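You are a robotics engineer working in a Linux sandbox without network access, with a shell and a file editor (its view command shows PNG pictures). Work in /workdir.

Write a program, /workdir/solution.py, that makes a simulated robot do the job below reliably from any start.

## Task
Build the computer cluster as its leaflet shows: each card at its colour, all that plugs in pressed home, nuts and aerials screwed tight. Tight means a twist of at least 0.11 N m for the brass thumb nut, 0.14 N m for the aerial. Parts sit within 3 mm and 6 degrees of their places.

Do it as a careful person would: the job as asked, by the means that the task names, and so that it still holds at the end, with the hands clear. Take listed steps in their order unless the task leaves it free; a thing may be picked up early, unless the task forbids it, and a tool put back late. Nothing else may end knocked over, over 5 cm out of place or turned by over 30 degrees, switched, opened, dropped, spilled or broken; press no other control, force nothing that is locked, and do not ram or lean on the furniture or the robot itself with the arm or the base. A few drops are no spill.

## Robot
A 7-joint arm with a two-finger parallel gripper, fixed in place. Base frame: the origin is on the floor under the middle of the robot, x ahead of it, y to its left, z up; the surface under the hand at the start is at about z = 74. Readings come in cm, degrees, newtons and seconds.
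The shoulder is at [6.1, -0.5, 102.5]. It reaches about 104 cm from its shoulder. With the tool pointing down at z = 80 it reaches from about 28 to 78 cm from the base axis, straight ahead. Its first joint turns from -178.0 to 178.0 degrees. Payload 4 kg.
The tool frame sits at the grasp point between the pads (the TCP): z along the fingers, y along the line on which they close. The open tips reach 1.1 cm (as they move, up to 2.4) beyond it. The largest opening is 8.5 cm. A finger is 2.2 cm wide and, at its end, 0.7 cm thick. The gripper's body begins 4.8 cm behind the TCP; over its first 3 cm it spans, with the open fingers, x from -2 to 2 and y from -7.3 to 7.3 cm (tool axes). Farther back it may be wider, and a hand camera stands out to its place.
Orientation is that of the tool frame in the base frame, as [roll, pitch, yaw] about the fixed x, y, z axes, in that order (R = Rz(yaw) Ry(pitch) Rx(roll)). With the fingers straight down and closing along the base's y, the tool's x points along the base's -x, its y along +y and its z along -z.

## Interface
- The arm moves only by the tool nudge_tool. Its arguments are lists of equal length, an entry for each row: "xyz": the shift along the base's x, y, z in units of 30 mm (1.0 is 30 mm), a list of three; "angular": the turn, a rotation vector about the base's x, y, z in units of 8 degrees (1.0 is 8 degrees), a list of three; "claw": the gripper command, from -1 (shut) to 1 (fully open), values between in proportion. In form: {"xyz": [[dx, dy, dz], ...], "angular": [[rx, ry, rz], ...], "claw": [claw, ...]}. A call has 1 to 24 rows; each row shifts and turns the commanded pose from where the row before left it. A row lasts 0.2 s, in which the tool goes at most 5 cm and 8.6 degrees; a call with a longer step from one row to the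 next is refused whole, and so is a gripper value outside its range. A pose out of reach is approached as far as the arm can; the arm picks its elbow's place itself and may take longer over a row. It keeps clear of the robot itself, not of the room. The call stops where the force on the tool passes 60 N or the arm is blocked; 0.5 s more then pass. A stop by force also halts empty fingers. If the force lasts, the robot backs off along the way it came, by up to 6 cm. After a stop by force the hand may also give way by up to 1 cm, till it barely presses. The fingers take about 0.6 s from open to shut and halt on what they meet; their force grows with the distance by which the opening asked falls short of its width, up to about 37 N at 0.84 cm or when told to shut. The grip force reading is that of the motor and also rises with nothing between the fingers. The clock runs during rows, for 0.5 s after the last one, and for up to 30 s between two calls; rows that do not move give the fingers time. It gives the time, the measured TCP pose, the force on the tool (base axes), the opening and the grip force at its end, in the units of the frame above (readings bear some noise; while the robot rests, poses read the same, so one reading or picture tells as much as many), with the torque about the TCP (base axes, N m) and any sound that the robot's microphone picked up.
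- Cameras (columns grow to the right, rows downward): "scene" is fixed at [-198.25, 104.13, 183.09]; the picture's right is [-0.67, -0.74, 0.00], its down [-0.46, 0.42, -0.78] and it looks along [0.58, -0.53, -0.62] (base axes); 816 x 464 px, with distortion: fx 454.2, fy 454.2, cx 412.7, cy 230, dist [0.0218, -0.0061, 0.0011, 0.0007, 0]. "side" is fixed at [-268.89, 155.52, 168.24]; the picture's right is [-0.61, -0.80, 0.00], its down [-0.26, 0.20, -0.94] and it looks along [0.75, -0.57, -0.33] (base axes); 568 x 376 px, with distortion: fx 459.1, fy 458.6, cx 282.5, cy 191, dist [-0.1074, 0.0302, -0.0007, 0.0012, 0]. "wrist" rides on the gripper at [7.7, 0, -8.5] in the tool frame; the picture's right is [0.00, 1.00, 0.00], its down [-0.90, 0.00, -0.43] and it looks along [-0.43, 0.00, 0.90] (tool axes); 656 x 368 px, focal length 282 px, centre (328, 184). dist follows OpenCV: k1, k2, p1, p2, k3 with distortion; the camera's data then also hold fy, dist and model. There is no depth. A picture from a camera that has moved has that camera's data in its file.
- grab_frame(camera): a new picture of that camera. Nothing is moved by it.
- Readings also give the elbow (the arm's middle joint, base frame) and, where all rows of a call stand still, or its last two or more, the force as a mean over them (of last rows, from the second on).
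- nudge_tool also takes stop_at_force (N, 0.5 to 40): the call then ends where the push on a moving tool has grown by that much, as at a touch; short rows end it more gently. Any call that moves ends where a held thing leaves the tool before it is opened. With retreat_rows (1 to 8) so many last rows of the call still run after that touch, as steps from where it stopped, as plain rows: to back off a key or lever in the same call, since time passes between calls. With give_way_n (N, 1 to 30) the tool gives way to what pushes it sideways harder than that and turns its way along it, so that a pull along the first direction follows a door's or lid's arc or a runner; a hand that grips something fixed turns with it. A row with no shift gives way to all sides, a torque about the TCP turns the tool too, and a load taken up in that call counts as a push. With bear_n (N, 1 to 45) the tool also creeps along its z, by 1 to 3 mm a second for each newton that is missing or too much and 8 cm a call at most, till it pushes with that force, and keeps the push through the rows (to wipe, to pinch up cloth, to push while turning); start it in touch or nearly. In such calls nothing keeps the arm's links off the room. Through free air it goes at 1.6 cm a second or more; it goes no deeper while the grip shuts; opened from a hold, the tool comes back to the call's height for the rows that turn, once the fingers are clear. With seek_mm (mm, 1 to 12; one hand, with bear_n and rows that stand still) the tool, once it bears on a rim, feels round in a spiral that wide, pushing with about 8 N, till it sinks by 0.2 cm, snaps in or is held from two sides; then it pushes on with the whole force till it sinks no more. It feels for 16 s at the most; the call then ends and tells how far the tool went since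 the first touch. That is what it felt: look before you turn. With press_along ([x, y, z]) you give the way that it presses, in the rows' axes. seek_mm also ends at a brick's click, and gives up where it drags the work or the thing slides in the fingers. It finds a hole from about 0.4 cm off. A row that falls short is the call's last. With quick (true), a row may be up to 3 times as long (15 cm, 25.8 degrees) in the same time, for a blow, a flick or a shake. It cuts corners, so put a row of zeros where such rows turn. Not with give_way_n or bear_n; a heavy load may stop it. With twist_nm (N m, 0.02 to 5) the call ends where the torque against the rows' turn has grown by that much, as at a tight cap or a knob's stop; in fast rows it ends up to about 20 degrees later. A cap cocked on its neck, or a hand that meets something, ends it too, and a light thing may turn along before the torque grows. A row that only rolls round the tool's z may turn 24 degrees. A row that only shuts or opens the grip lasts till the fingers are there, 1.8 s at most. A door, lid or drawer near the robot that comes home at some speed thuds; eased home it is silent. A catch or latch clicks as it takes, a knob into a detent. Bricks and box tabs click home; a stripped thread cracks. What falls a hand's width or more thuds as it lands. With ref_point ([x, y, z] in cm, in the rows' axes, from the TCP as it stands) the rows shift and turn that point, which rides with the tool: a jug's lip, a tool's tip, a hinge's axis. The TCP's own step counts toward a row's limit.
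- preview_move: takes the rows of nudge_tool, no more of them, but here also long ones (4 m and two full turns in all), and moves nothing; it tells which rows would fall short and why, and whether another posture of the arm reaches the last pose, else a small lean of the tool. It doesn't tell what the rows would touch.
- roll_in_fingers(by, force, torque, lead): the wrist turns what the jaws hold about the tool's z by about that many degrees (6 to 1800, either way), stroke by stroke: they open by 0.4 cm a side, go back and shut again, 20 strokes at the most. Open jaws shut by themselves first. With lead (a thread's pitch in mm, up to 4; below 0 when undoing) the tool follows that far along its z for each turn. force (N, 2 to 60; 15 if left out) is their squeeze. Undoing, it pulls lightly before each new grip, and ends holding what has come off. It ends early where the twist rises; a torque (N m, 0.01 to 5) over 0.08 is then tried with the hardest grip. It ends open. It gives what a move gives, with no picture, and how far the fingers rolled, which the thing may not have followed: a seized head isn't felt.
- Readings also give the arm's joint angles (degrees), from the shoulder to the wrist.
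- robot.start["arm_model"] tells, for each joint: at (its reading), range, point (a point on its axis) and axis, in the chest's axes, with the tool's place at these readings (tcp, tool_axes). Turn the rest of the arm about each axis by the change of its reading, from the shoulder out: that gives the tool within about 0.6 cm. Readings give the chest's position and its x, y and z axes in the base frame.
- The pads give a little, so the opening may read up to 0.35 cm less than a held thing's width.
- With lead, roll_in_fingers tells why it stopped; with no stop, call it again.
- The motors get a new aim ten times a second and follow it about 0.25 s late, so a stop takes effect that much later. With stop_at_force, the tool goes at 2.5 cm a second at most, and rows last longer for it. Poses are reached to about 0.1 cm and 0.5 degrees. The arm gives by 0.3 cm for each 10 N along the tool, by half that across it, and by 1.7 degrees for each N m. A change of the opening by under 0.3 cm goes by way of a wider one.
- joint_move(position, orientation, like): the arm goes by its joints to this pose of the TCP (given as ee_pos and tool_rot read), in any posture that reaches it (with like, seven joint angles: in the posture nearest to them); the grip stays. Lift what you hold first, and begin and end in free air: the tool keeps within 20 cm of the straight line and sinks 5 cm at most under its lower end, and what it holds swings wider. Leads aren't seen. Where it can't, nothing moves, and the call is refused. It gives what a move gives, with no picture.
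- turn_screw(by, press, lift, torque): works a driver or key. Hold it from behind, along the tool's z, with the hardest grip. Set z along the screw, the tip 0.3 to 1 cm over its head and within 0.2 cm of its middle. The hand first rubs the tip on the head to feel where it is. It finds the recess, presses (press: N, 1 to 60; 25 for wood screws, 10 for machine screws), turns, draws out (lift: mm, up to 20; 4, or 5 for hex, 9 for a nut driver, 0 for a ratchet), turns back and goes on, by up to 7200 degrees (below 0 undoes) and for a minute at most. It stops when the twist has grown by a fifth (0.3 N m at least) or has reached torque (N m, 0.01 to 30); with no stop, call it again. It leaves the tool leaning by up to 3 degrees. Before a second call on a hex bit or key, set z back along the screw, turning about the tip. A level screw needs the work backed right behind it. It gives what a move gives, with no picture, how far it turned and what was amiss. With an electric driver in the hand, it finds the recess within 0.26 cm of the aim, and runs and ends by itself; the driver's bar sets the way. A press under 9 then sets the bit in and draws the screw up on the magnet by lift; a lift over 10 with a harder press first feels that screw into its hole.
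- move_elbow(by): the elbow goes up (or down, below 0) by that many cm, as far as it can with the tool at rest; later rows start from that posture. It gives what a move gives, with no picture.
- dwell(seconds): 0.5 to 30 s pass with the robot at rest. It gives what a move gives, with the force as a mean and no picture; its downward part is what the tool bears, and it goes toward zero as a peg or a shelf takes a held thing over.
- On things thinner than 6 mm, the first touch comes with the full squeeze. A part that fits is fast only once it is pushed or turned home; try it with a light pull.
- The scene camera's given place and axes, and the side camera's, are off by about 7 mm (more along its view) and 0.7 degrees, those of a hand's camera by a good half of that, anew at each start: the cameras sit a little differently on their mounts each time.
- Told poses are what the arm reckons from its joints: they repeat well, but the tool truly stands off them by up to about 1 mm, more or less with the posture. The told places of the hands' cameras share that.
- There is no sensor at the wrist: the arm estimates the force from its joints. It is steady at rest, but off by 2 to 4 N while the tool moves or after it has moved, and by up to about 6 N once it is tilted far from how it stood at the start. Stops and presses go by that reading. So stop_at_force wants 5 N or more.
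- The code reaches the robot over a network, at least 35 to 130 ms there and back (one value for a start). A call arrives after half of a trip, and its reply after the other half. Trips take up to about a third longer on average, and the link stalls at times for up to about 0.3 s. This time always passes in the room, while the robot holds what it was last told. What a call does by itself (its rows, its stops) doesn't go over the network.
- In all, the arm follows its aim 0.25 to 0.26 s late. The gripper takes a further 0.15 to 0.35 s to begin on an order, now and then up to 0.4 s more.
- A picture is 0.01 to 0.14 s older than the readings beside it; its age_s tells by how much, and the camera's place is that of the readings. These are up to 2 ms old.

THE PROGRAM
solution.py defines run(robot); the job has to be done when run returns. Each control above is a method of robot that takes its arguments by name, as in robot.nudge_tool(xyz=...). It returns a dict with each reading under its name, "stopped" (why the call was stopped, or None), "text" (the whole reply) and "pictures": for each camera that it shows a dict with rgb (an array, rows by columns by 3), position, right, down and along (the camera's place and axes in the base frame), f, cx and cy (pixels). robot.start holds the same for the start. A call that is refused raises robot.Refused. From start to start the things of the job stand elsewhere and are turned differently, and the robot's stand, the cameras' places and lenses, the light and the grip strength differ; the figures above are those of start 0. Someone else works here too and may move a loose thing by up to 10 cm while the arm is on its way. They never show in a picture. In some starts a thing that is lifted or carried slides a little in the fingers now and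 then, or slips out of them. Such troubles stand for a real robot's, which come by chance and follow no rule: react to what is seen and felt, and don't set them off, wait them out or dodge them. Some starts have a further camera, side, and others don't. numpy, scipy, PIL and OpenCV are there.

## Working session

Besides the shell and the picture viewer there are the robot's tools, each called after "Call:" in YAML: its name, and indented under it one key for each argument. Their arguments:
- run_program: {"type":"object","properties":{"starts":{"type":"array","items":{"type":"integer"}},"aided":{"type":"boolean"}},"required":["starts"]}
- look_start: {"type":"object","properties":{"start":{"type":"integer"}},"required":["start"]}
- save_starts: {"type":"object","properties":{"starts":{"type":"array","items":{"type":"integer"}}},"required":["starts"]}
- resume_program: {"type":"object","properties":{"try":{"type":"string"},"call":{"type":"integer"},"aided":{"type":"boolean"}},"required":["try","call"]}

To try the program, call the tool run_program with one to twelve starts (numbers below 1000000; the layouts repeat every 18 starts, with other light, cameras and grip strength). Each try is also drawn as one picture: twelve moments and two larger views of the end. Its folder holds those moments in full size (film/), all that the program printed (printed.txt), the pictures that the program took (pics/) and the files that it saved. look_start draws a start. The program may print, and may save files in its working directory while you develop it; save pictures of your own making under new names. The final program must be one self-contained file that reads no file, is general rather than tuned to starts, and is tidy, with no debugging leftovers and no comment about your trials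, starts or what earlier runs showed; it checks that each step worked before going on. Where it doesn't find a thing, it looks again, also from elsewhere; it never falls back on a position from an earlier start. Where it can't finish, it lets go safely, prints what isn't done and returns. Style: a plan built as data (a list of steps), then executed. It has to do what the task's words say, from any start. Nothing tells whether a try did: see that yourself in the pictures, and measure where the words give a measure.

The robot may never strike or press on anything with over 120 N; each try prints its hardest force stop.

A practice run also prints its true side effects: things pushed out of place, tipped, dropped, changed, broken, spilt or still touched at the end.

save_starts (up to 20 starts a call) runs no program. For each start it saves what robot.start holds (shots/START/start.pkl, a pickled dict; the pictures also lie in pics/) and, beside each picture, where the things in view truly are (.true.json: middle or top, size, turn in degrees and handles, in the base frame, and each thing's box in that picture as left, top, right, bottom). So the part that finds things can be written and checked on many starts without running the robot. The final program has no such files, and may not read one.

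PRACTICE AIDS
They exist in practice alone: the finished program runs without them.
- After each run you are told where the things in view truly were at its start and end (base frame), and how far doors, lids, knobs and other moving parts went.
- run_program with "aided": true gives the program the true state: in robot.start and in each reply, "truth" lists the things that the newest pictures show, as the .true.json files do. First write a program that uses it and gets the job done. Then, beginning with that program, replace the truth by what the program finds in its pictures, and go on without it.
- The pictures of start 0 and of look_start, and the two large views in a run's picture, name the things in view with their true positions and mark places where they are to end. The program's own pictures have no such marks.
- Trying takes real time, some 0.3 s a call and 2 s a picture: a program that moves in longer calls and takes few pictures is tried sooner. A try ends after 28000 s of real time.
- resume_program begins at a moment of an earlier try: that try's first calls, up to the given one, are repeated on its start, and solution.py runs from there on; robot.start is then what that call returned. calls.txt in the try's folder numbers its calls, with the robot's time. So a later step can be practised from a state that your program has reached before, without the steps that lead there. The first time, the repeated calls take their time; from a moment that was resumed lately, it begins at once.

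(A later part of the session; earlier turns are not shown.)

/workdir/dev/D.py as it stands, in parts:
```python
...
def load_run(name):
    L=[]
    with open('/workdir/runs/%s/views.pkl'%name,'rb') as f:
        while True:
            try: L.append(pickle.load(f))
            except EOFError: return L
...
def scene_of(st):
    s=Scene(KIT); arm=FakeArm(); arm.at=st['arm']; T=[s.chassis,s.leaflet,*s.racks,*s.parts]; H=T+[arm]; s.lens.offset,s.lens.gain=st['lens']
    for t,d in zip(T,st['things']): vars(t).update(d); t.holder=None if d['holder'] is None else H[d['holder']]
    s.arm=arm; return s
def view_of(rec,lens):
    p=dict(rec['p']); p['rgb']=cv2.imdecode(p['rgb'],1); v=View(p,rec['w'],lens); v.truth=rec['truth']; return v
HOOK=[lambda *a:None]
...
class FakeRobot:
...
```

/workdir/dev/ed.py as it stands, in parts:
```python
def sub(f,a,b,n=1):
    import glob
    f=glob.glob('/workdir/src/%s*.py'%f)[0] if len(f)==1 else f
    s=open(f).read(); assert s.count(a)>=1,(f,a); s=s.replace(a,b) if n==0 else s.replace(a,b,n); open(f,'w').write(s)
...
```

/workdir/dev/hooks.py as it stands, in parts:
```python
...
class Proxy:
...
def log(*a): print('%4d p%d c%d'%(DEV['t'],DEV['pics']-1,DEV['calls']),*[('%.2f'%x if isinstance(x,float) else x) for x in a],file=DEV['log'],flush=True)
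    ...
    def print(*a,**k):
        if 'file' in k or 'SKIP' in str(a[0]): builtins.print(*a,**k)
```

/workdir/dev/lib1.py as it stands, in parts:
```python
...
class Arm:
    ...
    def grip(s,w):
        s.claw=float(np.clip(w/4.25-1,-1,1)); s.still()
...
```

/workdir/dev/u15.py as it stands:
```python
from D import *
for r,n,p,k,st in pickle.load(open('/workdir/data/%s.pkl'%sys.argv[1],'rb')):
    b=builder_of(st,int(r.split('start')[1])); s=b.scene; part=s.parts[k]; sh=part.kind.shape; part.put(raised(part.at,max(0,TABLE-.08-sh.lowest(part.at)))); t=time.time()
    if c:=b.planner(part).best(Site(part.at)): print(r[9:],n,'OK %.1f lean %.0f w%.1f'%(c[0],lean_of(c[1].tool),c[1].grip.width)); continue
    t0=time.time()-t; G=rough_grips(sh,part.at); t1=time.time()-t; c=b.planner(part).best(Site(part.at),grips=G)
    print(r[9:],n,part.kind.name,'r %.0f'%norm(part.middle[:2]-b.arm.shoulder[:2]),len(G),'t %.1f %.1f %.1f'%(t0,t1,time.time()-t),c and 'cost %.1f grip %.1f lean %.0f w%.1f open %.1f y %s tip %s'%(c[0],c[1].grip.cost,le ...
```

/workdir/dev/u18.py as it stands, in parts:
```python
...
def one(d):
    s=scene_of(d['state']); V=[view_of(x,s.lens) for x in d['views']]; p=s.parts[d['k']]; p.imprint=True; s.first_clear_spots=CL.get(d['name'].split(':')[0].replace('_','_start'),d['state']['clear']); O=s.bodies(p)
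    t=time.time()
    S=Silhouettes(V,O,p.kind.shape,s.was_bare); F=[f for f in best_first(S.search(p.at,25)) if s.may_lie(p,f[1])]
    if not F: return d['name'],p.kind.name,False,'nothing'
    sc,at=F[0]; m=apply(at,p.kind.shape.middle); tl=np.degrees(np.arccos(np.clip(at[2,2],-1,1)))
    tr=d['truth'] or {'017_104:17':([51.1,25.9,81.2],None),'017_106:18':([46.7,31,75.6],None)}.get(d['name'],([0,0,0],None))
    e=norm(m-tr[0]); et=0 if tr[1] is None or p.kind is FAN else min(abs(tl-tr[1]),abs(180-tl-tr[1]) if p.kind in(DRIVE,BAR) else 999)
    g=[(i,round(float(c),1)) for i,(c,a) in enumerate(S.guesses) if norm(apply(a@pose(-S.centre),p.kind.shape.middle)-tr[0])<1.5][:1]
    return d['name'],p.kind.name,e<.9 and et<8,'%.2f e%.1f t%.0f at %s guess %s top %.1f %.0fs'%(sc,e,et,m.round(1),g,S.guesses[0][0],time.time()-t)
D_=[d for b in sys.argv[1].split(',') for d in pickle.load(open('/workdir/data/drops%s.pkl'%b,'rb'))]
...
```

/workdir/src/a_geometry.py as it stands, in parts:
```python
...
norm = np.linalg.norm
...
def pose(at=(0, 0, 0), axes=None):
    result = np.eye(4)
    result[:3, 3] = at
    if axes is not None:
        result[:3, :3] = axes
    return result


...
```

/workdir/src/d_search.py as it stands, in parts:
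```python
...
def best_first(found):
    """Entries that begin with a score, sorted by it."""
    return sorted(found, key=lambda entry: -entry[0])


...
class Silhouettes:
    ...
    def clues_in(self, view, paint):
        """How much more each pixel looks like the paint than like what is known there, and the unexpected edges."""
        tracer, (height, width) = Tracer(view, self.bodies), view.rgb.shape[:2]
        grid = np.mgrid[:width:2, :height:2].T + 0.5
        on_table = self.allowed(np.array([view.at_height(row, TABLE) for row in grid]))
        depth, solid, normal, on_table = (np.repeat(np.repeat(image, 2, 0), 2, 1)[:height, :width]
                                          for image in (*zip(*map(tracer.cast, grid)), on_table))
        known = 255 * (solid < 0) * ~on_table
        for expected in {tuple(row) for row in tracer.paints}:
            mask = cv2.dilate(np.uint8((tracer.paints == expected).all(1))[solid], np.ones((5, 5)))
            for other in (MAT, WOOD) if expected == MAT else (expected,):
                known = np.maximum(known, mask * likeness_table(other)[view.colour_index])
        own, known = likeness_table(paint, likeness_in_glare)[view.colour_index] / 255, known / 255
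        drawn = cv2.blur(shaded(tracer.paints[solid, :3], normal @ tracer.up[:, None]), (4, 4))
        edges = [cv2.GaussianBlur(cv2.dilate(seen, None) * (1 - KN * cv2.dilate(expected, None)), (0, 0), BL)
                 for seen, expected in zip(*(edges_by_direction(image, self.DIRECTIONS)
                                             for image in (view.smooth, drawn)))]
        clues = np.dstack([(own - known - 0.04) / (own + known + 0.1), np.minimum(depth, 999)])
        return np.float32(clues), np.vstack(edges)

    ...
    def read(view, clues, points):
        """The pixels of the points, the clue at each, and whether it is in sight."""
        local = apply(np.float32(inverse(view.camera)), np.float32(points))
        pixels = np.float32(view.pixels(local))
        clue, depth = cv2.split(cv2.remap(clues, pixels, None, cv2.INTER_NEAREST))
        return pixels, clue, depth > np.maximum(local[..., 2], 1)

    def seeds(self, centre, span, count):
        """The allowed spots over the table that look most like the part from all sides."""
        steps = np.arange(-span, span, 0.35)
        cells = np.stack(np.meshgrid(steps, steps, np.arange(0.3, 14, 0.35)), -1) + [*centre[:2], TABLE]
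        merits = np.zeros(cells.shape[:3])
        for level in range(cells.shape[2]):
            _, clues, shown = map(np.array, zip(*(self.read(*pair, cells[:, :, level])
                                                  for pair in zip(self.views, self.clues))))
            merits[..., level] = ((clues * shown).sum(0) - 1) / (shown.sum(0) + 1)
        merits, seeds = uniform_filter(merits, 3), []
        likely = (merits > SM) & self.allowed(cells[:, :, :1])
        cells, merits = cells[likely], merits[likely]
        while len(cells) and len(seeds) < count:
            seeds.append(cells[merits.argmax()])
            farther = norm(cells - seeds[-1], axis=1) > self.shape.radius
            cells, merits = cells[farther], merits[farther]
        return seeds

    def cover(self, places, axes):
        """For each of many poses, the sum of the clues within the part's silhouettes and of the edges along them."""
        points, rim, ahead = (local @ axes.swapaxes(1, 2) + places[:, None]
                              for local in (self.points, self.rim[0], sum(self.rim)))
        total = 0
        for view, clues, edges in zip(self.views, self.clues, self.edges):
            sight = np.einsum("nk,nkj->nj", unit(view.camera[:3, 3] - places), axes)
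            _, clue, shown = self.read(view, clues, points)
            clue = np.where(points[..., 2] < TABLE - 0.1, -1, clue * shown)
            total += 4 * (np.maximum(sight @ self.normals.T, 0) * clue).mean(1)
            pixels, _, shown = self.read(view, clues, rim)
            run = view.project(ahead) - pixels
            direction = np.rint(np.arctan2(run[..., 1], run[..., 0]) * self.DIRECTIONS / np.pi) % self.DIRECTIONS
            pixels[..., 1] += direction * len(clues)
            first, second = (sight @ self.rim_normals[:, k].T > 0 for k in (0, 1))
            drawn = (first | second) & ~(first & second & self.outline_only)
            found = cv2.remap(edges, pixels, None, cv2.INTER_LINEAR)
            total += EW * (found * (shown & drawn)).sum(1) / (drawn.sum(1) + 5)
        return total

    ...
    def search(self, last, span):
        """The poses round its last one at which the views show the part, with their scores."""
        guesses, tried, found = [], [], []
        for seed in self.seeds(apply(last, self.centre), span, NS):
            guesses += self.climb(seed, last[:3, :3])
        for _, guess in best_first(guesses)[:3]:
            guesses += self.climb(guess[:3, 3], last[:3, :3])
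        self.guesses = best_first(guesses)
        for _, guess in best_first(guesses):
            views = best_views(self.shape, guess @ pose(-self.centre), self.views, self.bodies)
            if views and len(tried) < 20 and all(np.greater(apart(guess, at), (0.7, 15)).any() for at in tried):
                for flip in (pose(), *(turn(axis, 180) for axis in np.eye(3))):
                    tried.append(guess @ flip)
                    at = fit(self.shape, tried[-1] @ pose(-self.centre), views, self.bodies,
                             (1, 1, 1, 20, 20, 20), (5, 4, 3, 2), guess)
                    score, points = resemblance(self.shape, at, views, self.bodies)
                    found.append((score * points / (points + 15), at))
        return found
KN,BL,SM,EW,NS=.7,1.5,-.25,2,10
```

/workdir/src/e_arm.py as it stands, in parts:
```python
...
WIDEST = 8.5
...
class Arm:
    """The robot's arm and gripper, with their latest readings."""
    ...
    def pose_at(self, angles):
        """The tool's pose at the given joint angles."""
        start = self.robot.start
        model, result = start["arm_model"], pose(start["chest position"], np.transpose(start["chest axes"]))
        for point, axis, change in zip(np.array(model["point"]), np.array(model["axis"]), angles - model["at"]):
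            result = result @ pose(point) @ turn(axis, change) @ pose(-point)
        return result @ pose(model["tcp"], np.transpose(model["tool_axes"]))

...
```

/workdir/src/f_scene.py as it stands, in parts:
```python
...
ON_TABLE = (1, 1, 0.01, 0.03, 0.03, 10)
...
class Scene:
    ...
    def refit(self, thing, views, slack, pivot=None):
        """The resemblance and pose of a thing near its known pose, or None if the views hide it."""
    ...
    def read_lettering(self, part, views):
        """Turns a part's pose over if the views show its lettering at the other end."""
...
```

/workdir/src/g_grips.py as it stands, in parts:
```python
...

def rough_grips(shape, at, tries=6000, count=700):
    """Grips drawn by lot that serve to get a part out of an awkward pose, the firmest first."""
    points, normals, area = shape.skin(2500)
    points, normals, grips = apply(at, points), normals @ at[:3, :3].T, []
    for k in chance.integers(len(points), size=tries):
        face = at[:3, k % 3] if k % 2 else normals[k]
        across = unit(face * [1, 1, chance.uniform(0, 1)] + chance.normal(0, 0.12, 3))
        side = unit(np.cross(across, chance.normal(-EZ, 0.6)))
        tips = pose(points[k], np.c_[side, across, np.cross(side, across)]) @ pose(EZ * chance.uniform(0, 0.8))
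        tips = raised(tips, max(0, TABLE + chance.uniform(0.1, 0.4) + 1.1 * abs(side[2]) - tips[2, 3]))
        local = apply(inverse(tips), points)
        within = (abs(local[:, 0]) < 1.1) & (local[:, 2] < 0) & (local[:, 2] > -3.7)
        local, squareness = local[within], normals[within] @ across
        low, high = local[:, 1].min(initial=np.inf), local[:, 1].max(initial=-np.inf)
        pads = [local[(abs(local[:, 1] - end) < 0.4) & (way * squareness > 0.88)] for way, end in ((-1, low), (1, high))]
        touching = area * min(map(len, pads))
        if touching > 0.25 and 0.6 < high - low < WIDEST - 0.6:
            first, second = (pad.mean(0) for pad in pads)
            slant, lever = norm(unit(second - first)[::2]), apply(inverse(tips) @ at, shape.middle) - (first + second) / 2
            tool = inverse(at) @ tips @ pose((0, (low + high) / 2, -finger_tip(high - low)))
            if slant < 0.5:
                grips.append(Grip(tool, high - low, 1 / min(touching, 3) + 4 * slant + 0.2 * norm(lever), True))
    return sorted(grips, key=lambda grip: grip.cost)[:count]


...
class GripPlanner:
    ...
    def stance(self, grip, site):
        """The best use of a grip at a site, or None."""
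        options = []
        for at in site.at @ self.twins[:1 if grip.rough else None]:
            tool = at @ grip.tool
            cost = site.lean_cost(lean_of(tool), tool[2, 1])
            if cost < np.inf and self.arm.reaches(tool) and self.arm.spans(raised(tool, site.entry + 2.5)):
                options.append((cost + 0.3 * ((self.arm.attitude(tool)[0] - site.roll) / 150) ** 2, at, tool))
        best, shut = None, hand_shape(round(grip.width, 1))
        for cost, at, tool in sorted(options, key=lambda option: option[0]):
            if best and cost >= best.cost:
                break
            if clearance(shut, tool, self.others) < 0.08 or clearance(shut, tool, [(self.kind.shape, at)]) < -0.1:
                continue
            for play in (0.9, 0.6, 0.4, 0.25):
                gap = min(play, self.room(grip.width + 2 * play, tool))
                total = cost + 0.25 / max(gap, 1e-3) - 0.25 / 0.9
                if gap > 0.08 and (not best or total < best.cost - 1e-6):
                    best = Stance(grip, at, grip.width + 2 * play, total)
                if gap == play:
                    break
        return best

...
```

```bash
cd /workdir/dev && cat > e10.py <<'E'
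from ed import *
sub('g','tries=6000, count=700','tries=12000')
sub('g',"""that serve to get a part out of an awkward pose, the firmest first.""","""that serve to get a part out of an awkward pose.""")
sub('g','''    return sorted(grips, key=lambda grip: grip.cost)[:count]''','''    return grips''')
sub('g','''            for play in (0.9, 0.6, 0.4, 0.25):''','''            for play in np.minimum((0.9, 0.6, 0.4, 0.25), (WIDEST - grip.width) / 2):''')
sub('d','KN * cv2','0.7 * cv2'); sub('d','(0, 0), BL)','(0, 0), 1.5)'); sub('d','merits > SM','merits > -0.25'); sub('d','EW * (found','2 * (found'); sub('d','span, NS)','span, 10)'); sub('d','KN,BL,SM,EW,NS=.7,1.5,-.25,2,10\n','')
sub('d','        self.guesses = best_first(guesses)\n','')
s=open('u18.py').read(); import re
s=re.sub(r"    g=\[.*\n","",s).replace(" guess %s top %.1f","").replace(",g,S.guesses[0][0]",""); open('u18.py','w').write(s)
E
grep -q "tries=12000" ../src/g_grips.py || python e10.py; python u15.py nogrip017 | grep -v "100 11\|101 4\|102 13\|108 3"; cat u13.py; cat > u21.py <<'E'
from D import *
HOOK[0]=lambda t,*a: t=='ink' and print(r[9:],p,'%.0f %.0f'%a[1:],l.split('tilt')[-1].split()[0])
for f in sorted(glob.glob('../runs/017_start*/log.txt')):
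    r=f.split('/')[2]; L=None
    for l in open(f):
        if 'inspect drive' in l and float(l.split()[5])>.4:
            L=L or load_run(r); p=int(l.split()[1][1:]); s=scene_of(L[p+1]['state']); m=np.array(l.split('at [')[1].split(']')[0].split(),float)
            part=min(s.parts[4:6],key=lambda t:norm(t.middle-m)); s.read_lettering(part,[view_of(L[q],s.lens) for q in (p-2,p-1,p)])
L=load_run('017_start104'); s=scene_of(L[14]['state']); print(s.refit(s.parts[0],[view_of(L[q],s.lens) for q in (14,15)],ON_TABLE)[0])
a=Arm(FakeRobot(0)); print(a.pose_at(np.array([45,18,0,65,0,97,0.])), a.pose_at(np.array([23.5, 76.5, -114.2, 62.5, -91.7, -117.4, 175.3]))[:3,3])
for q in ([23.5, 76.5, -114.2, 62.5, -91.7, -117.4, 175.3],[175.2, -40.1, 92.5, 91.8, 57.6, 84.7, 94.8],[52.2, 88.5, 121.8, 48.6, 95.0, -105.5, -175.1],[40,35,0,85,-170,-60,100]):
    print([a.pose_at(x)[:3,3].round().tolist() for x in np.linspace(q,[45,18,0,65,0,97,0.],7)])
E
python u21.py
```

```text
100 8 green card r 66 2312 t 0.3 2.0 2.2 cost 2.2 grip 1.2 lean 15 w6.0 open 7.8 y [ 0.   -0.13 -0.99] tip [0.3 0.6 5.5]
100 9 blue card r 75 2165 t 0.1 1.7 1.8 cost 2.4 grip 2.1 lean 18 w1.5 open 3.3 y [ 0.05 -0.07  1.  ] tip [-0.4 -1.3  7.7]
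100 13 boot stick r 91 5324 t 0.1 2.0 2.1 cost 4.6 grip 3.1 lean 40 w1.7 open 2.9 y [-0.02 -0.99 -0.15] tip [-0.5 -0.1  1.9]
101 6 red card r 65 3005 t 0.3 2.1 2.4 cost 2.7 grip 1.9 lean 9 w5.7 open 7.5 y [0.06 1.   0.05] tip [-0.2  0.   7.3]
103 8 green card r 69 1760 t 0.0 1.8 1.8 cost 1.7 grip 1.5 lean 4 w5.7 open 7.5 y [ 0.04  0.05 -1.  ] tip [0.6 0.7 5.6]
103 10 locking bar r 57 5504 t 0.0 1.9 1.9 cost 3.3 grip 1.2 lean 17 w1.3 open 3.1 y [0.12 0.44 0.89] tip [ 1.5 -0.1  0.5]
103 17 aerial r 81 6758 t 0.4 2.3 4.1 None
107 2 dust filter r 60 6163 t 4.8 6.7 6.8 cost 1.9 grip 0.7 lean 5 w7.4 open 7.9 y [-0.01  0.1  -0.99] tip [-0.2  0.8  3.7]
107 3 fan r 75 8614 t 0.1 2.1 2.1 cost 0.5 grip 0.5 lean 9 w6.1 open 7.9 y [0.01 0.08 1.  ] tip [0.4 0.1 2.9]
107 7 yellow card r 74 2544 t 0.2 2.0 2.2 cost 3.1 grip 2.9 lean 9 w6.5 open 8.3 y [-0.    1.    0.04] tip [0.5 0.  3.7]
from D import *
for n in (2,9,12,16):
    b=builder_of(state_of('016_29',n),29); s=b.scene; step=PLAN[n]
    part=[p for p in s.parts if p.kind is step.kind and p.holder is not s.chassis][0]; k=part.kind
    spot=s.clear_spot(part,b.arm.shoulder); goal=b.seat(step); print(k.name,len(grips_for(k)))
    for rest in k.rests[1:]:
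        res=''; t=time.time()
        for yaw in (10,130,250):
            part.put(spot@turn(EZ,yaw)@rest); res+=' |'
            for i in range(5):
                try: c,site=b.route(part,goal)
                except Setback: res+=' NONE'; break
                if site is None: res+=' ANY'; break
                res+=' %s%.0f'%('G' if site is goal else 'U' if site.at[2,2]>.99 else 'L',c[0])
                if site is goal: break
                part.put(raised(c[2].at,0 if site.at[2,2]>.99 else -HOVER),site.holder)
        print('   up=',np.round(rest[2,:3],1),res,'%.1fs'%((time.time()-t)/3))
101 123 626 10 0/0
101 126 865 180 0/0
101 129 581 11 0/0
101 132 372 26 0/0
101 135 581 9 0/0
101 138 508 9 0/0
104 179 0 322 179/0
104 186 2 53 90/90
104 194 1 10 0/180
104 202 2 51 0/180
104 210 4 84 0/180
104 218 9 166 0/180
104 226 134 4 180/180
104 241 146 5 180/180
105 160 93 1995 90/90
105 168 0 0 0/180
105 176 0 7 0/180
106 62 2133 109 89/90
106 71 2170 76 90/90
106 78 2154 279 90/90
0.18653527090536356
[[  0.707   0.707   0.     37.149]
 [  0.707  -0.707  -0.     31.361]
 [ -0.      0.     -1.    115.374]
 [  0.      0.      0.      1.   ]] [44.239 42.6   96.98 ]
[[44.0, 43.0, 97.0], [54.0, 58.0, 104.0], [55.0, 71.0, 120.0], [44.0, 77.0, 129.0], [34.0, 74.0, 123.0], [35.0, 58.0, 114.0], [37.0, 31.0, 115.0]]
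[[44.0, 31.0, 104.0], [44.0, 25.0, 115.0], [41.0, 22.0, 123.0], [37.0, 22.0, 127.0], [34.0, 26.0, 125.0], [35.0, 29.0, 121.0], [37.0, 31.0, 115.0]]
[[67.0, 23.0, 88.0], [81.0, 37.0, 96.0], [90.0, 40.0, 115.0], [91.0, 29.0, 127.0], [85.0, 22.0, 122.0], [66.0, 26.0, 114.0], [37.0, 31.0, 115.0]]
[[48.0, 30.0, 91.0], [65.0, 37.0, 103.0], [68.0, 50.0, 119.0], [57.0, 60.0, 127.0], [44.0, 61.0, 124.0], [37.0, 50.0, 117.0], [37.0, 31.0, 115.0]]
```

```bash
cd /workdir; ls; wc -l src/*.py; ls runs | tail -30; df -h /workdir | tail -1
```

```text
build.py
data
dev
pics
runs
shots
solution.py
src
start0
v
   200 src/a_geometry.py
   161 src/b_models.py
   317 src/c_vision.py
   267 src/d_search.py
   156 src/e_arm.py
   238 src/f_scene.py
   175 src/g_grips.py
   203 src/h_scout.py
   405 src/i_builder.py
  2122 total
014_start19
014_start20
014_start21
014_start22
014_start23
014_start24
014_start25
014_start27
014_start28
014_start29
014_start31
015_start18
015_start21
015_start23
015_start24
015_start25
015_start28
015_start29
015_start31
016_start24
016_start29
017_start100
017_start101
017_start102
017_start103
017_start104
017_start105
017_start106
017_start107
017_start108
/dev/vda        252G  4.6G   77G   6% /
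```

```bash
cd /workdir; cat src/a_geometry.py src/b_models.py
```

```text
"""Builds the computer cluster as its leaflet shows.

The wrist camera is matched against solid models of the parts to find them, on the table
and in the fingers. The plan (PLAN) lists the leaflet's steps; each is carried out, checked
by force and by sight, and tried again where it did not work. Lengths are in cm.
"""
import contextlib
import itertools
import statistics
from dataclasses import dataclass, field
from functools import cached_property, lru_cache

import cv2
import numpy as np
from scipy.linalg import block_diag
from scipy.ndimage import map_coordinates, uniform_filter
from scipy.spatial import ConvexHull, KDTree
from scipy.spatial.transform import Rotation

# ---------------------------------------------------------------- poses and solids

EX, EY, EZ = np.eye(3)
norm = np.linalg.norm
chance = np.random.default_rng(0)


def pose(at=(0, 0, 0), axes=None):
    result = np.eye(4)
    result[:3, 3] = at
    if axes is not None:
        result[:3, :3] = axes
    return result


def turn(axis, degrees):
    return pose(axes=cv2.Rodrigues(axis * np.radians(degrees))[0])


def inverse(frame):
    return pose(-frame[:3, 3] @ frame[:3, :3], frame[:3, :3].T)


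def apply(frame, points):
    return np.asarray(points) @ frame[:3, :3].T + frame[:3, 3]


def moved(frame, step):
    """The frame shifted by step[:3] and turned about its origin by step[3:] (radians)."""
    return pose(frame[:3, 3] + step[:3], cv2.Rodrigues(np.array(step[3:], float))[0] @ frame[:3, :3])


def step_between(start, end):
    """The step for which moved(start, step) is end."""
    rotation = Rotation.from_matrix(end[:3, :3] @ start[:3, :3].T)
    return np.r_[end[:3, 3] - start[:3, 3], rotation.as_rotvec()]


def apart(first, second):
    """Distance and angle (degrees) between two poses."""
    step = step_between(first, second)
    return norm(step[:3]), np.degrees(norm(step[3:]))


def raised(frame, height):
    return pose(EZ * height) @ frame


def unit(vectors):
    return vectors / (norm(vectors, axis=-1, keepdims=True) + 1e-12)


def aligned(frame, axis, target, pivot):
    """The frame turned about the pivot by the least that takes the axis to the target."""
    rotation = Rotation.align_vectors(target, axis)[0].as_matrix()
    return pose(pivot, rotation) @ pose(-pivot) @ frame


def bearing_of(vector):
    return np.degrees(np.arctan2(vector[1], vector[0]))


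def beyond(corners, spots):
    """How far the spots lie outside the corners' outline, as seen from above."""
    sides = ConvexHull(corners[:, :2]).equations
    return (spots[:, :2] @ sides[:, :2].T + sides[:, 2]).max(1)


def spread_along(runs, count):
    """For points spread evenly along the runs, how far along its run each lies, and on which one."""
    ends = np.r_[0, np.cumsum(norm(runs, axis=1))]
    share, run = np.modf(np.interp((np.arange(count) + 0.5) * ends[-1] / count, ends, np.arange(len(ends))))
    return share[:, None], run.astype(int)


class Solid:
    """A convex body between two counter-clockwise rings of corners."""

    def __init__(self, lower, upper, paint, rounded=False):
        count = len(lower)
        self.paint, self.rounded = paint, rounded
        self.corners = np.vstack([lower, upper]).astype(float)
        ring = np.arange(count)
        onward = (ring + 1) % count
        triples = self.corners[np.vstack([np.c_[ring, onward, ring + count],
                                          [2, 1, 0], [count, count + 1, count + 2]])]
        normals = unit(np.cross(triples[:, 1] - triples[:, 0], triples[:, 2] - triples[:, 0]))
        self.planes = np.c_[normals, -(normals * triples[:, 0]).sum(1)]
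        self.edges = self.corners[np.vstack([np.c_[ring, onward], np.c_[ring, onward] + count,
                                             np.c_[onward, onward + count]])]
        self.edge_normals = normals[np.vstack([np.c_[ring, np.full(count, count)],
                                               np.c_[ring, np.full(count, count + 1)],
                                               np.c_[ring, onward]])]
        self.outline_only = np.r_[np.zeros(2 * count, bool), np.full(count, rounded)]

    def placed(self, at):
        return Solid(*np.split(apply(at, self.corners), 2), self.paint, self.rounded)


def box(width, depth, bottom, top, paint, x=0.0, y=0.0):
    ring = np.array([[-1, -1], [1, -1], [1, 1], [-1, 1]]) * [width / 2, depth / 2] + [x, y]
    return Solid(np.c_[ring, [bottom] * 4], np.c_[ring, [top] * 4], paint)


def rod(diameter, bottom, top, paint, x=0.0, y=0.0, sides=12, top_diameter=None):
    """A prism or cone; with more than six sides it stands for a round one."""
    angles = np.arange(sides) * 2 * np.pi / sides
    ring = np.c_[np.cos(angles), np.sin(angles)] / 2
    upper = ring * (top_diameter or diameter) + [x, y]
    return Solid(np.c_[ring * diameter + [x, y], [bottom] * sides], np.c_[upper, [top] * sides],
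                 paint, rounded=sides > 6)


def slab(width, section, paint):
    """A convex section in the y-z plane, drawn out along x."""
    ring = np.array(section)[ConvexHull(section).vertices]
    return Solid(*(np.c_[[side * width / 2] * len(ring), ring] for side in (-1, 1)), paint)


def pocket(width, depth, wall, bottom, top, paint, x=0.0, y=0.0):
    """Four walls round an opening of the given width and depth."""
    return [solid for side in (-1, 1) for solid in (
        box(wall, depth + 2 * wall, bottom, top, paint, x + side * (width + wall) / 2, y),
        box(width, wall, bottom, top, paint, x, y + side * (depth + wall) / 2))]


class Shape:
    """Several solids as one rigid body, in arrays."""
    FACES = 14

    def __init__(self, solids):
        self.solids = solids
        self.planes = np.array([np.resize(s.planes, (self.FACES, 4)) for s in solids])
        self.corners = np.array([np.resize(s.corners, (2 * self.FACES, 3)) for s in solids])
        self.edges = np.vstack([s.edges for s in solids])
        self.edge_normals = np.vstack([s.edge_normals for s in solids])
        self.outline_only = np.concatenate([s.outline_only for s in solids])
        self.edge_solid = np.repeat(np.arange(len(solids)), [len(s.edges) for s in solids])
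        self.paints = np.array([s.paint for s in solids], float)
        self.low, self.high = self.corners.min((0, 1)), self.corners.max((0, 1))
        self.middle = (self.low + self.high) / 2
        self.radius = norm(self.high - self.middle)

    @cached_property
    def dots(self):
        """Points all along the edges."""
        return np.vstack([np.linspace(start, end, min(int(norm(end - start) * 3) + 1, 60), False)
                          for start, end in self.edges])

    def skin(self, count):
        """Points all over the surface, their normals, and the area that each stands for."""
        hulls = [ConvexHull(solid.corners) for solid in self.solids]
        triangles = np.vstack([hull.points[hull.simplices] for hull in hulls])
        areas = np.cross(*(triangles[:, k] - triangles[:, 0] for k in (1, 2))) / 2
        _, which = spread_along(areas, count)
        points = np.einsum("nc,nck->nk", chance.dirichlet([0.9] * 3, count), triangles[which])
        normals = np.vstack([hull.equations[:, :3] for hull in hulls])[which]
        bare = [self.distance(point[None], 1) > 0 for point in points + 0.001 * normals]
        return points[bare], normals[bare], norm(areas, axis=1).sum() / count

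    def lowest(self, at):
        return apply(at, self.corners)[..., 2].min()

    def distance(self, points, limit):
        """How near the points come (below 0 if inside), or the limit if they stay farther off."""
        points = points[((points > self.low - limit) & (points < self.high + limit)).all(1)]
        point, solid = np.nonzero(((points[:, None] > self.corners.min(1) - limit)
                                   & (points[:, None] < self.corners.max(1) + limit)).all(2))
        planes = self.planes[solid]
        outside = np.einsum("nfk,nk->nf", planes[..., :3], points[point]) + planes[..., 3]
        return outside.max(1).min(initial=limit)


def clearance(shape, at, bodies, limit=1.0):
    """The gap between a shape and bodies, which are (shape, pose) pairs, up to the limit."""
    for other, other_at in bodies:
        relative = inverse(other_at) @ at
        if norm(apply(relative, shape.middle) - other.middle) < shape.radius + other.radius + limit:
            limit = other.distance(apply(relative, shape.dots), limit)
            limit = shape.distance(apply(inverse(relative), other.dots), limit)
    return limit

# ---------------------------------------------------------------- what the things look like

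# A paint is a colour as seen from above, and how surely it shows as that.
# The hand's paint only hides what is behind it.
MAT, WOOD, HAND = (120, 140, 145, 0.6), (206, 176, 128, 0.6), (0, 0, 0, -1)
CREAM, WHITE, PAPER = (212, 206, 186, 1), (244, 246, 234, 1), (260, 257, 243, 0.3)
BOARD, BLACK, GRAPHITE = (66, 66, 65, 1), (35, 34, 32, 1), (80, 81, 79, 1)
SILVER, STEEL, FINS = (215, 215, 210, 0.5), (195, 198, 194, 0.3), (140, 136, 140, 0.2)
BRASS, ORANGE, TIN = (204, 165, 62, 0.7), (250, 150, 80, 1), (175, 165, 142, 0.6)
TEAL, PURPLE, LABEL = (72, 180, 170, 1), (130, 96, 178, 1), (165, 155, 130, 0.3)
CARD_PAINTS = {"red": (235, 92, 78, 1), "yellow": (244, 210, 112, 1),
               "green": (90, 175, 116, 1), "blue": (90, 135, 219, 1)}

TABLE = 74.0
BOARD_TOP = 1.06
CARD_HEIGHT = 8.35
SLOTS = (-4.8, -1.6, 1.6, 4.8)
LABEL_Y, RAIL_Y, RAIL_TOP = -4.3, 3.23, 6.2
POSTS = [(-7.8, -1.4), (7.8, -1.4)]
JACKS = [(-13.26, 7.4), (13.26, 7.4)]
ROUND = 0


@dataclass(eq=False)
class Kind:
    """A sort of thing. Its first solid is the one to grip; its origin is under its foot."""
    name: str
    shape: Shape
    symmetry: int = 2       # how often it is the same in a turn about z, or ROUND
    jaws: tuple = ()        # its axes along which the fingers may close, the best first
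    alike: tuple = ()       # other directions that may point down, with the thing as good as upright
    pockets: tuple = ()     # of a rack: (kind, place) pairs
    lettering: tuple = ()   # its width, bottom and top on both x faces, if only that tells up from down
    marks: tuple = ()       # (point, paint, weight) by which to spot it, if not by its shape

    def twins(self, step=15):
        """The turns about z that leave the thing as it is."""
        return [turn(EZ, angle) for angle in range(0, 360, 360 // self.symmetry if self.symmetry else step)]

    @property
    def stands(self):
        """Whether its foot is wide enough to leave it upright on the table."""
        corners = self.shape.corners.reshape(-1, 3)
        return np.ptp(corners[corners[:, 2] < 0.01, :2], axis=0).min() > 0.13 * self.shape.high[2]

    @cached_property
    def rests(self):
        """The poses in which it can rest on level ground, upright first."""
        if not self.jaws:
            return [pose()]
        planes = ConvexHull(self.shape.corners.reshape(-1, 3)).equations
        weight = self.shape.middle * 0.7 + self.shape.solids[0].corners.mean(0) * 0.3
        downs, rests = [-EZ, *self.alike], [pose()]
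        for down, offset in zip(planes[:, :3], planes[:, 3]):
            foot = weight - down * (weight @ down + offset)
            known = max((apply(twin, downs) @ down).max() for twin in self.twins())
            if (planes[:, :3] @ foot + planes[:, 3]).max() < 1e-6 and known < 0.98:
                tip = Rotation.align_vectors(-EZ, down)[0].as_matrix()
                downs.append(down)
                rests.append(pose(-tip @ foot, tip))
        return rests


def card_shape(paint):
    return Shape([box(1.6, 5.6, 6.95, CARD_HEIGHT, paint), box(0.16, 6.4, 0.75, 6.95, paint),
                  box(0.16, 4.0, 0, 0.75, BRASS, y=0.65), box(0.8, 2.6, 2.7, 5.3, FINS, x=0.48),
                  box(0.42, 1.03, 8, CARD_HEIGHT + 0.002, BLACK, y=1.4)])


def chassis_shape():
    solids = [box(29.55, 17.55, 0, BOARD_TOP, BOARD), box(30.3, 18.3, 0.78, 0.89, SILVER)]
    for x in SLOTS:
        solids.append(box(2.22, 0.92, 1, BOARD_TOP + 0.01, LABEL, x, LABEL_Y))
        solids += [box(0.94, 0.75, BOARD_TOP, RAIL_TOP, CREAM, x, y) for y in (-RAIL_Y, RAIL_Y)]
    for place in POSTS:
        solids += [rod(1.1, BOARD_TOP, 9.6, BRASS, *place, sides=6), rod(0.48, 9.6, 11, SILVER, *place)]
    for place in JACKS:
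        solids += [rod(1.32, BOARD_TOP, 3, BRASS, *place, sides=6), rod(0.54, 3, 4, SILVER, *place)]
    for width, depth, top, x, y in ((2, 6, 2.6, -10.2, 0), (0.8, 6, 2.6, -13.4, 0),
                                    (0.8, 5.4, 3.2, 10.4, 0), (0.8, 5.4, 3.2, 13.4, 0),
                                    (2.6, 0.6, 1.9, -5.2, -6.9), (1.4, 0.8, 1.9, 5.2, -6.9)):
        solids += pocket(width + 0.03, depth + 0.03, 0.34, BOARD_TOP, top, CREAM, x, y)
    return Shape(solids)


def rack(name, plate, foot, wall_top, pockets, symmetry=2, lean=0):
    """A plate with pockets, given as (kind, x, width, depth); one without a width is a peg."""
    solids = [plate]
    for _, x, width, depth in pockets:
        solids += (pocket(width, depth, 0.3, 0.35, wall_top, CREAM, x) if width
                   else [rod(depth, 0.35, wall_top, CREAM, x)])
    places = tuple((kind, pose((x, 0, foot)) @ turn(EY, lean)) for kind, x, _, _ in pockets)
    return Kind(name, Shape(solids), symmetry, pockets=places)


POWER = Kind("power module", Shape([box(5, 2.54, 0.72, 2.6, PURPLE), box(4.64, 2.42, 2.6, 3.35, FINS),
                                    box(2.6, 0.6, 0, 0.75, BRASS)]), jaws=(1, 0))
RADIO = Kind("radio module", Shape([box(3.75, 2.37, 0.77, 2.55, TEAL), box(2.45, 1.53, 2.5, 2.56, TIN),
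                                    box(1.4, 0.8, 0, 0.77, BRASS)]), jaws=(1, 0))
FILTER = Kind("dust filter", Shape([box(0.8, 6, 0, 7, ORANGE)]
                                   + [box(0.81, 1.45, 0.6, 5.5, BLACK, y=y) for y in (-1.75, 0, 1.75)]),
              jaws=(0, 1))
FAN = Kind("fan", Shape([box(2, 5.88, 0, 5.92, GRAPHITE)]), jaws=(0, 1), alike=(EY, EZ))
DRIVE = Kind("drive", Shape([box(0.8, 5.4, 0, 7.8, STEEL)]), jaws=(0, 1), lettering=(2.8, 4.3, 6.0))
CARDS = {colour: Kind(f"{colour} card", card_shape(paint), 1, (0, 1))
         for colour, paint in CARD_PAINTS.items()}
BAR = Kind("locking bar", Shape([box(17.37, 1.49, 0, 0.78, SILVER)]
                                + [rod(0.56, -0.002, 0.782, GRAPHITE, x) for x, _ in POSTS]),
           jaws=(1,), alike=(EZ,))
NUT = Kind("thumb nut", Shape([rod(2.2, 0.3, 1.27, BRASS), rod(1.2, 0, 0.3, BRASS),
                               rod(0.58, -0.002, 1.272, BLACK)]), ROUND, (0,))
STICK = Kind("boot stick", Shape([box(0.77, 1.53, 0.72, 3.37, WHITE), box(0.28, 0.84, 0, 0.75, STEEL)]),
             jaws=(0, 1))
AERIAL = Kind("aerial", Shape([rod(1.22, 2.5, 8.9, BLACK, top_diameter=0.75), rod(1.26, 0, 2.5, BLACK)]),
              ROUND, (0,))
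CHASSIS = Kind("chassis", chassis_shape(), 1)
RECLINED = turn(EX, -30)
LEAFLET = Kind("leaflet", Shape([box(42, 0.2, 0.3, 31, PAPER).placed(RECLINED),
                                 box(11.2, 0.22, 1.4, 8.2, BOARD, x=12.5).placed(RECLINED)]), 1,
               marks=(*((apply(RECLINED, (x, 0, 1.2)), PAPER, 0.14) for x in range(-18, 6, 4)),
                      *(((x, -1, 0), PAPER, -0.06) for x in range(-18, 19, 4)),
                      *((apply(RECLINED, (side * x, 0, z)), PAPER, weight)
                        for x, weight in ((20, 0.06), (22, -0.06)) for side in (-1, 1) for z in (1.2, 3, 7)),
                      *((apply(RECLINED, (x, 0, z)), PAPER, -0.05) for x in (8, 12, 17) for z in (3, 7))))
GROUND = Shape([box(400, 400, TABLE - 20, TABLE, MAT)])
RACKS = [
    rack("card rack", box(15.6, 8.4, 0, 0.35, CREAM), 0.41, 1.7,
         [(CARDS[colour], x, 0.22, 6.5)
          for colour, x in zip(("yellow", "blue", "red", "green"), (-5.4, -1.8, 1.8, 5.4))], 1, lean=2.6),
    rack("drive rack", box(15.6, 7.6, 0, 0.35, CREAM), 0.4, 1.7,
         [(DRIVE, -5.2, 0.9, 5.5), (DRIVE, -1.2, 0.9, 5.5), (FILTER, 2.8, 0.9, 6.1)], 1),
    rack("stick rack", box(15, 3, 0, 0.35, CREAM), 0.5, 1.25,
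         [(STICK, x, 0.3, 0.86) for x in (-5.1, -1.7, 1.7, 5.1)]),
    rack("aerial rack", box(8, 3, 0, 0.35, CREAM), 0.4, 1.3, [(AERIAL, x, 0, 0.45) for x in (-2, 2)]),
    rack("module rack", box(16, 4.4, 0, 0.35, CREAM), 0.45, 1.2,
         [(POWER, -4.2, 2.7, 0.7), (RADIO, 4, 1.5, 0.9)], 1),
]


def finger_tip(opening):
    """How far the finger tips reach beyond the TCP."""
    return np.sqrt(5.749 ** 2 - (opening / 2 - 0.55) ** 2) - 3.3


@lru_cache(maxsize=None)
def hand_shape(opening, whole=True):
    """The fingers with their links, and if whole also the palm, the wrist and the camera."""
    y, z, wide = opening / 2, finger_tip(opening), 6.4 + 0.11 * opening
    sections = [
        (2.2, [(y, z), (y + 0.7, z), (y + 0.7, z - 3.75), (y, z - 3.75)]),
        (1.6, [(y + 0.6, z - 0.1), (y + 1.2, z - 0.8), (y + 1.55, z - 3.4), (y + 0.6, z - 3.75)]),
        (1.6, [(y + 0.3, z - 3.8), (y + 1.5, z - 3.4), (y + 3.2, z - 4.5), (y + 0.3, z - 5.5)]),
        (3.3, [(y + 0.2, z - 4.4), (y + 0.9, z - 3.9), (y + 1.6, z - 4.3), (2.6, -8.5), (0.6, -8.5)]),
        (2.7, [(y + 1.4, z - 5), (y + 2.9, z - 4.4), (wide, -6.8), (wide, -9.5), (2, -9.5)])]
    solids = [slab(width, np.multiply(section, (side, 1)), HAND)
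              for width, section in sections for side in (-1, 1)]
    if whole:
        solids += [box(4, 6, -7.8, -4.8, HAND), box(7.6, 9, -12, -7.8, HAND),
                   box(6.2, 9.6, -12.5, -7.2, HAND, x=6.6), rod(10, -35, -12, HAND)]
    return Shape(solids)
```

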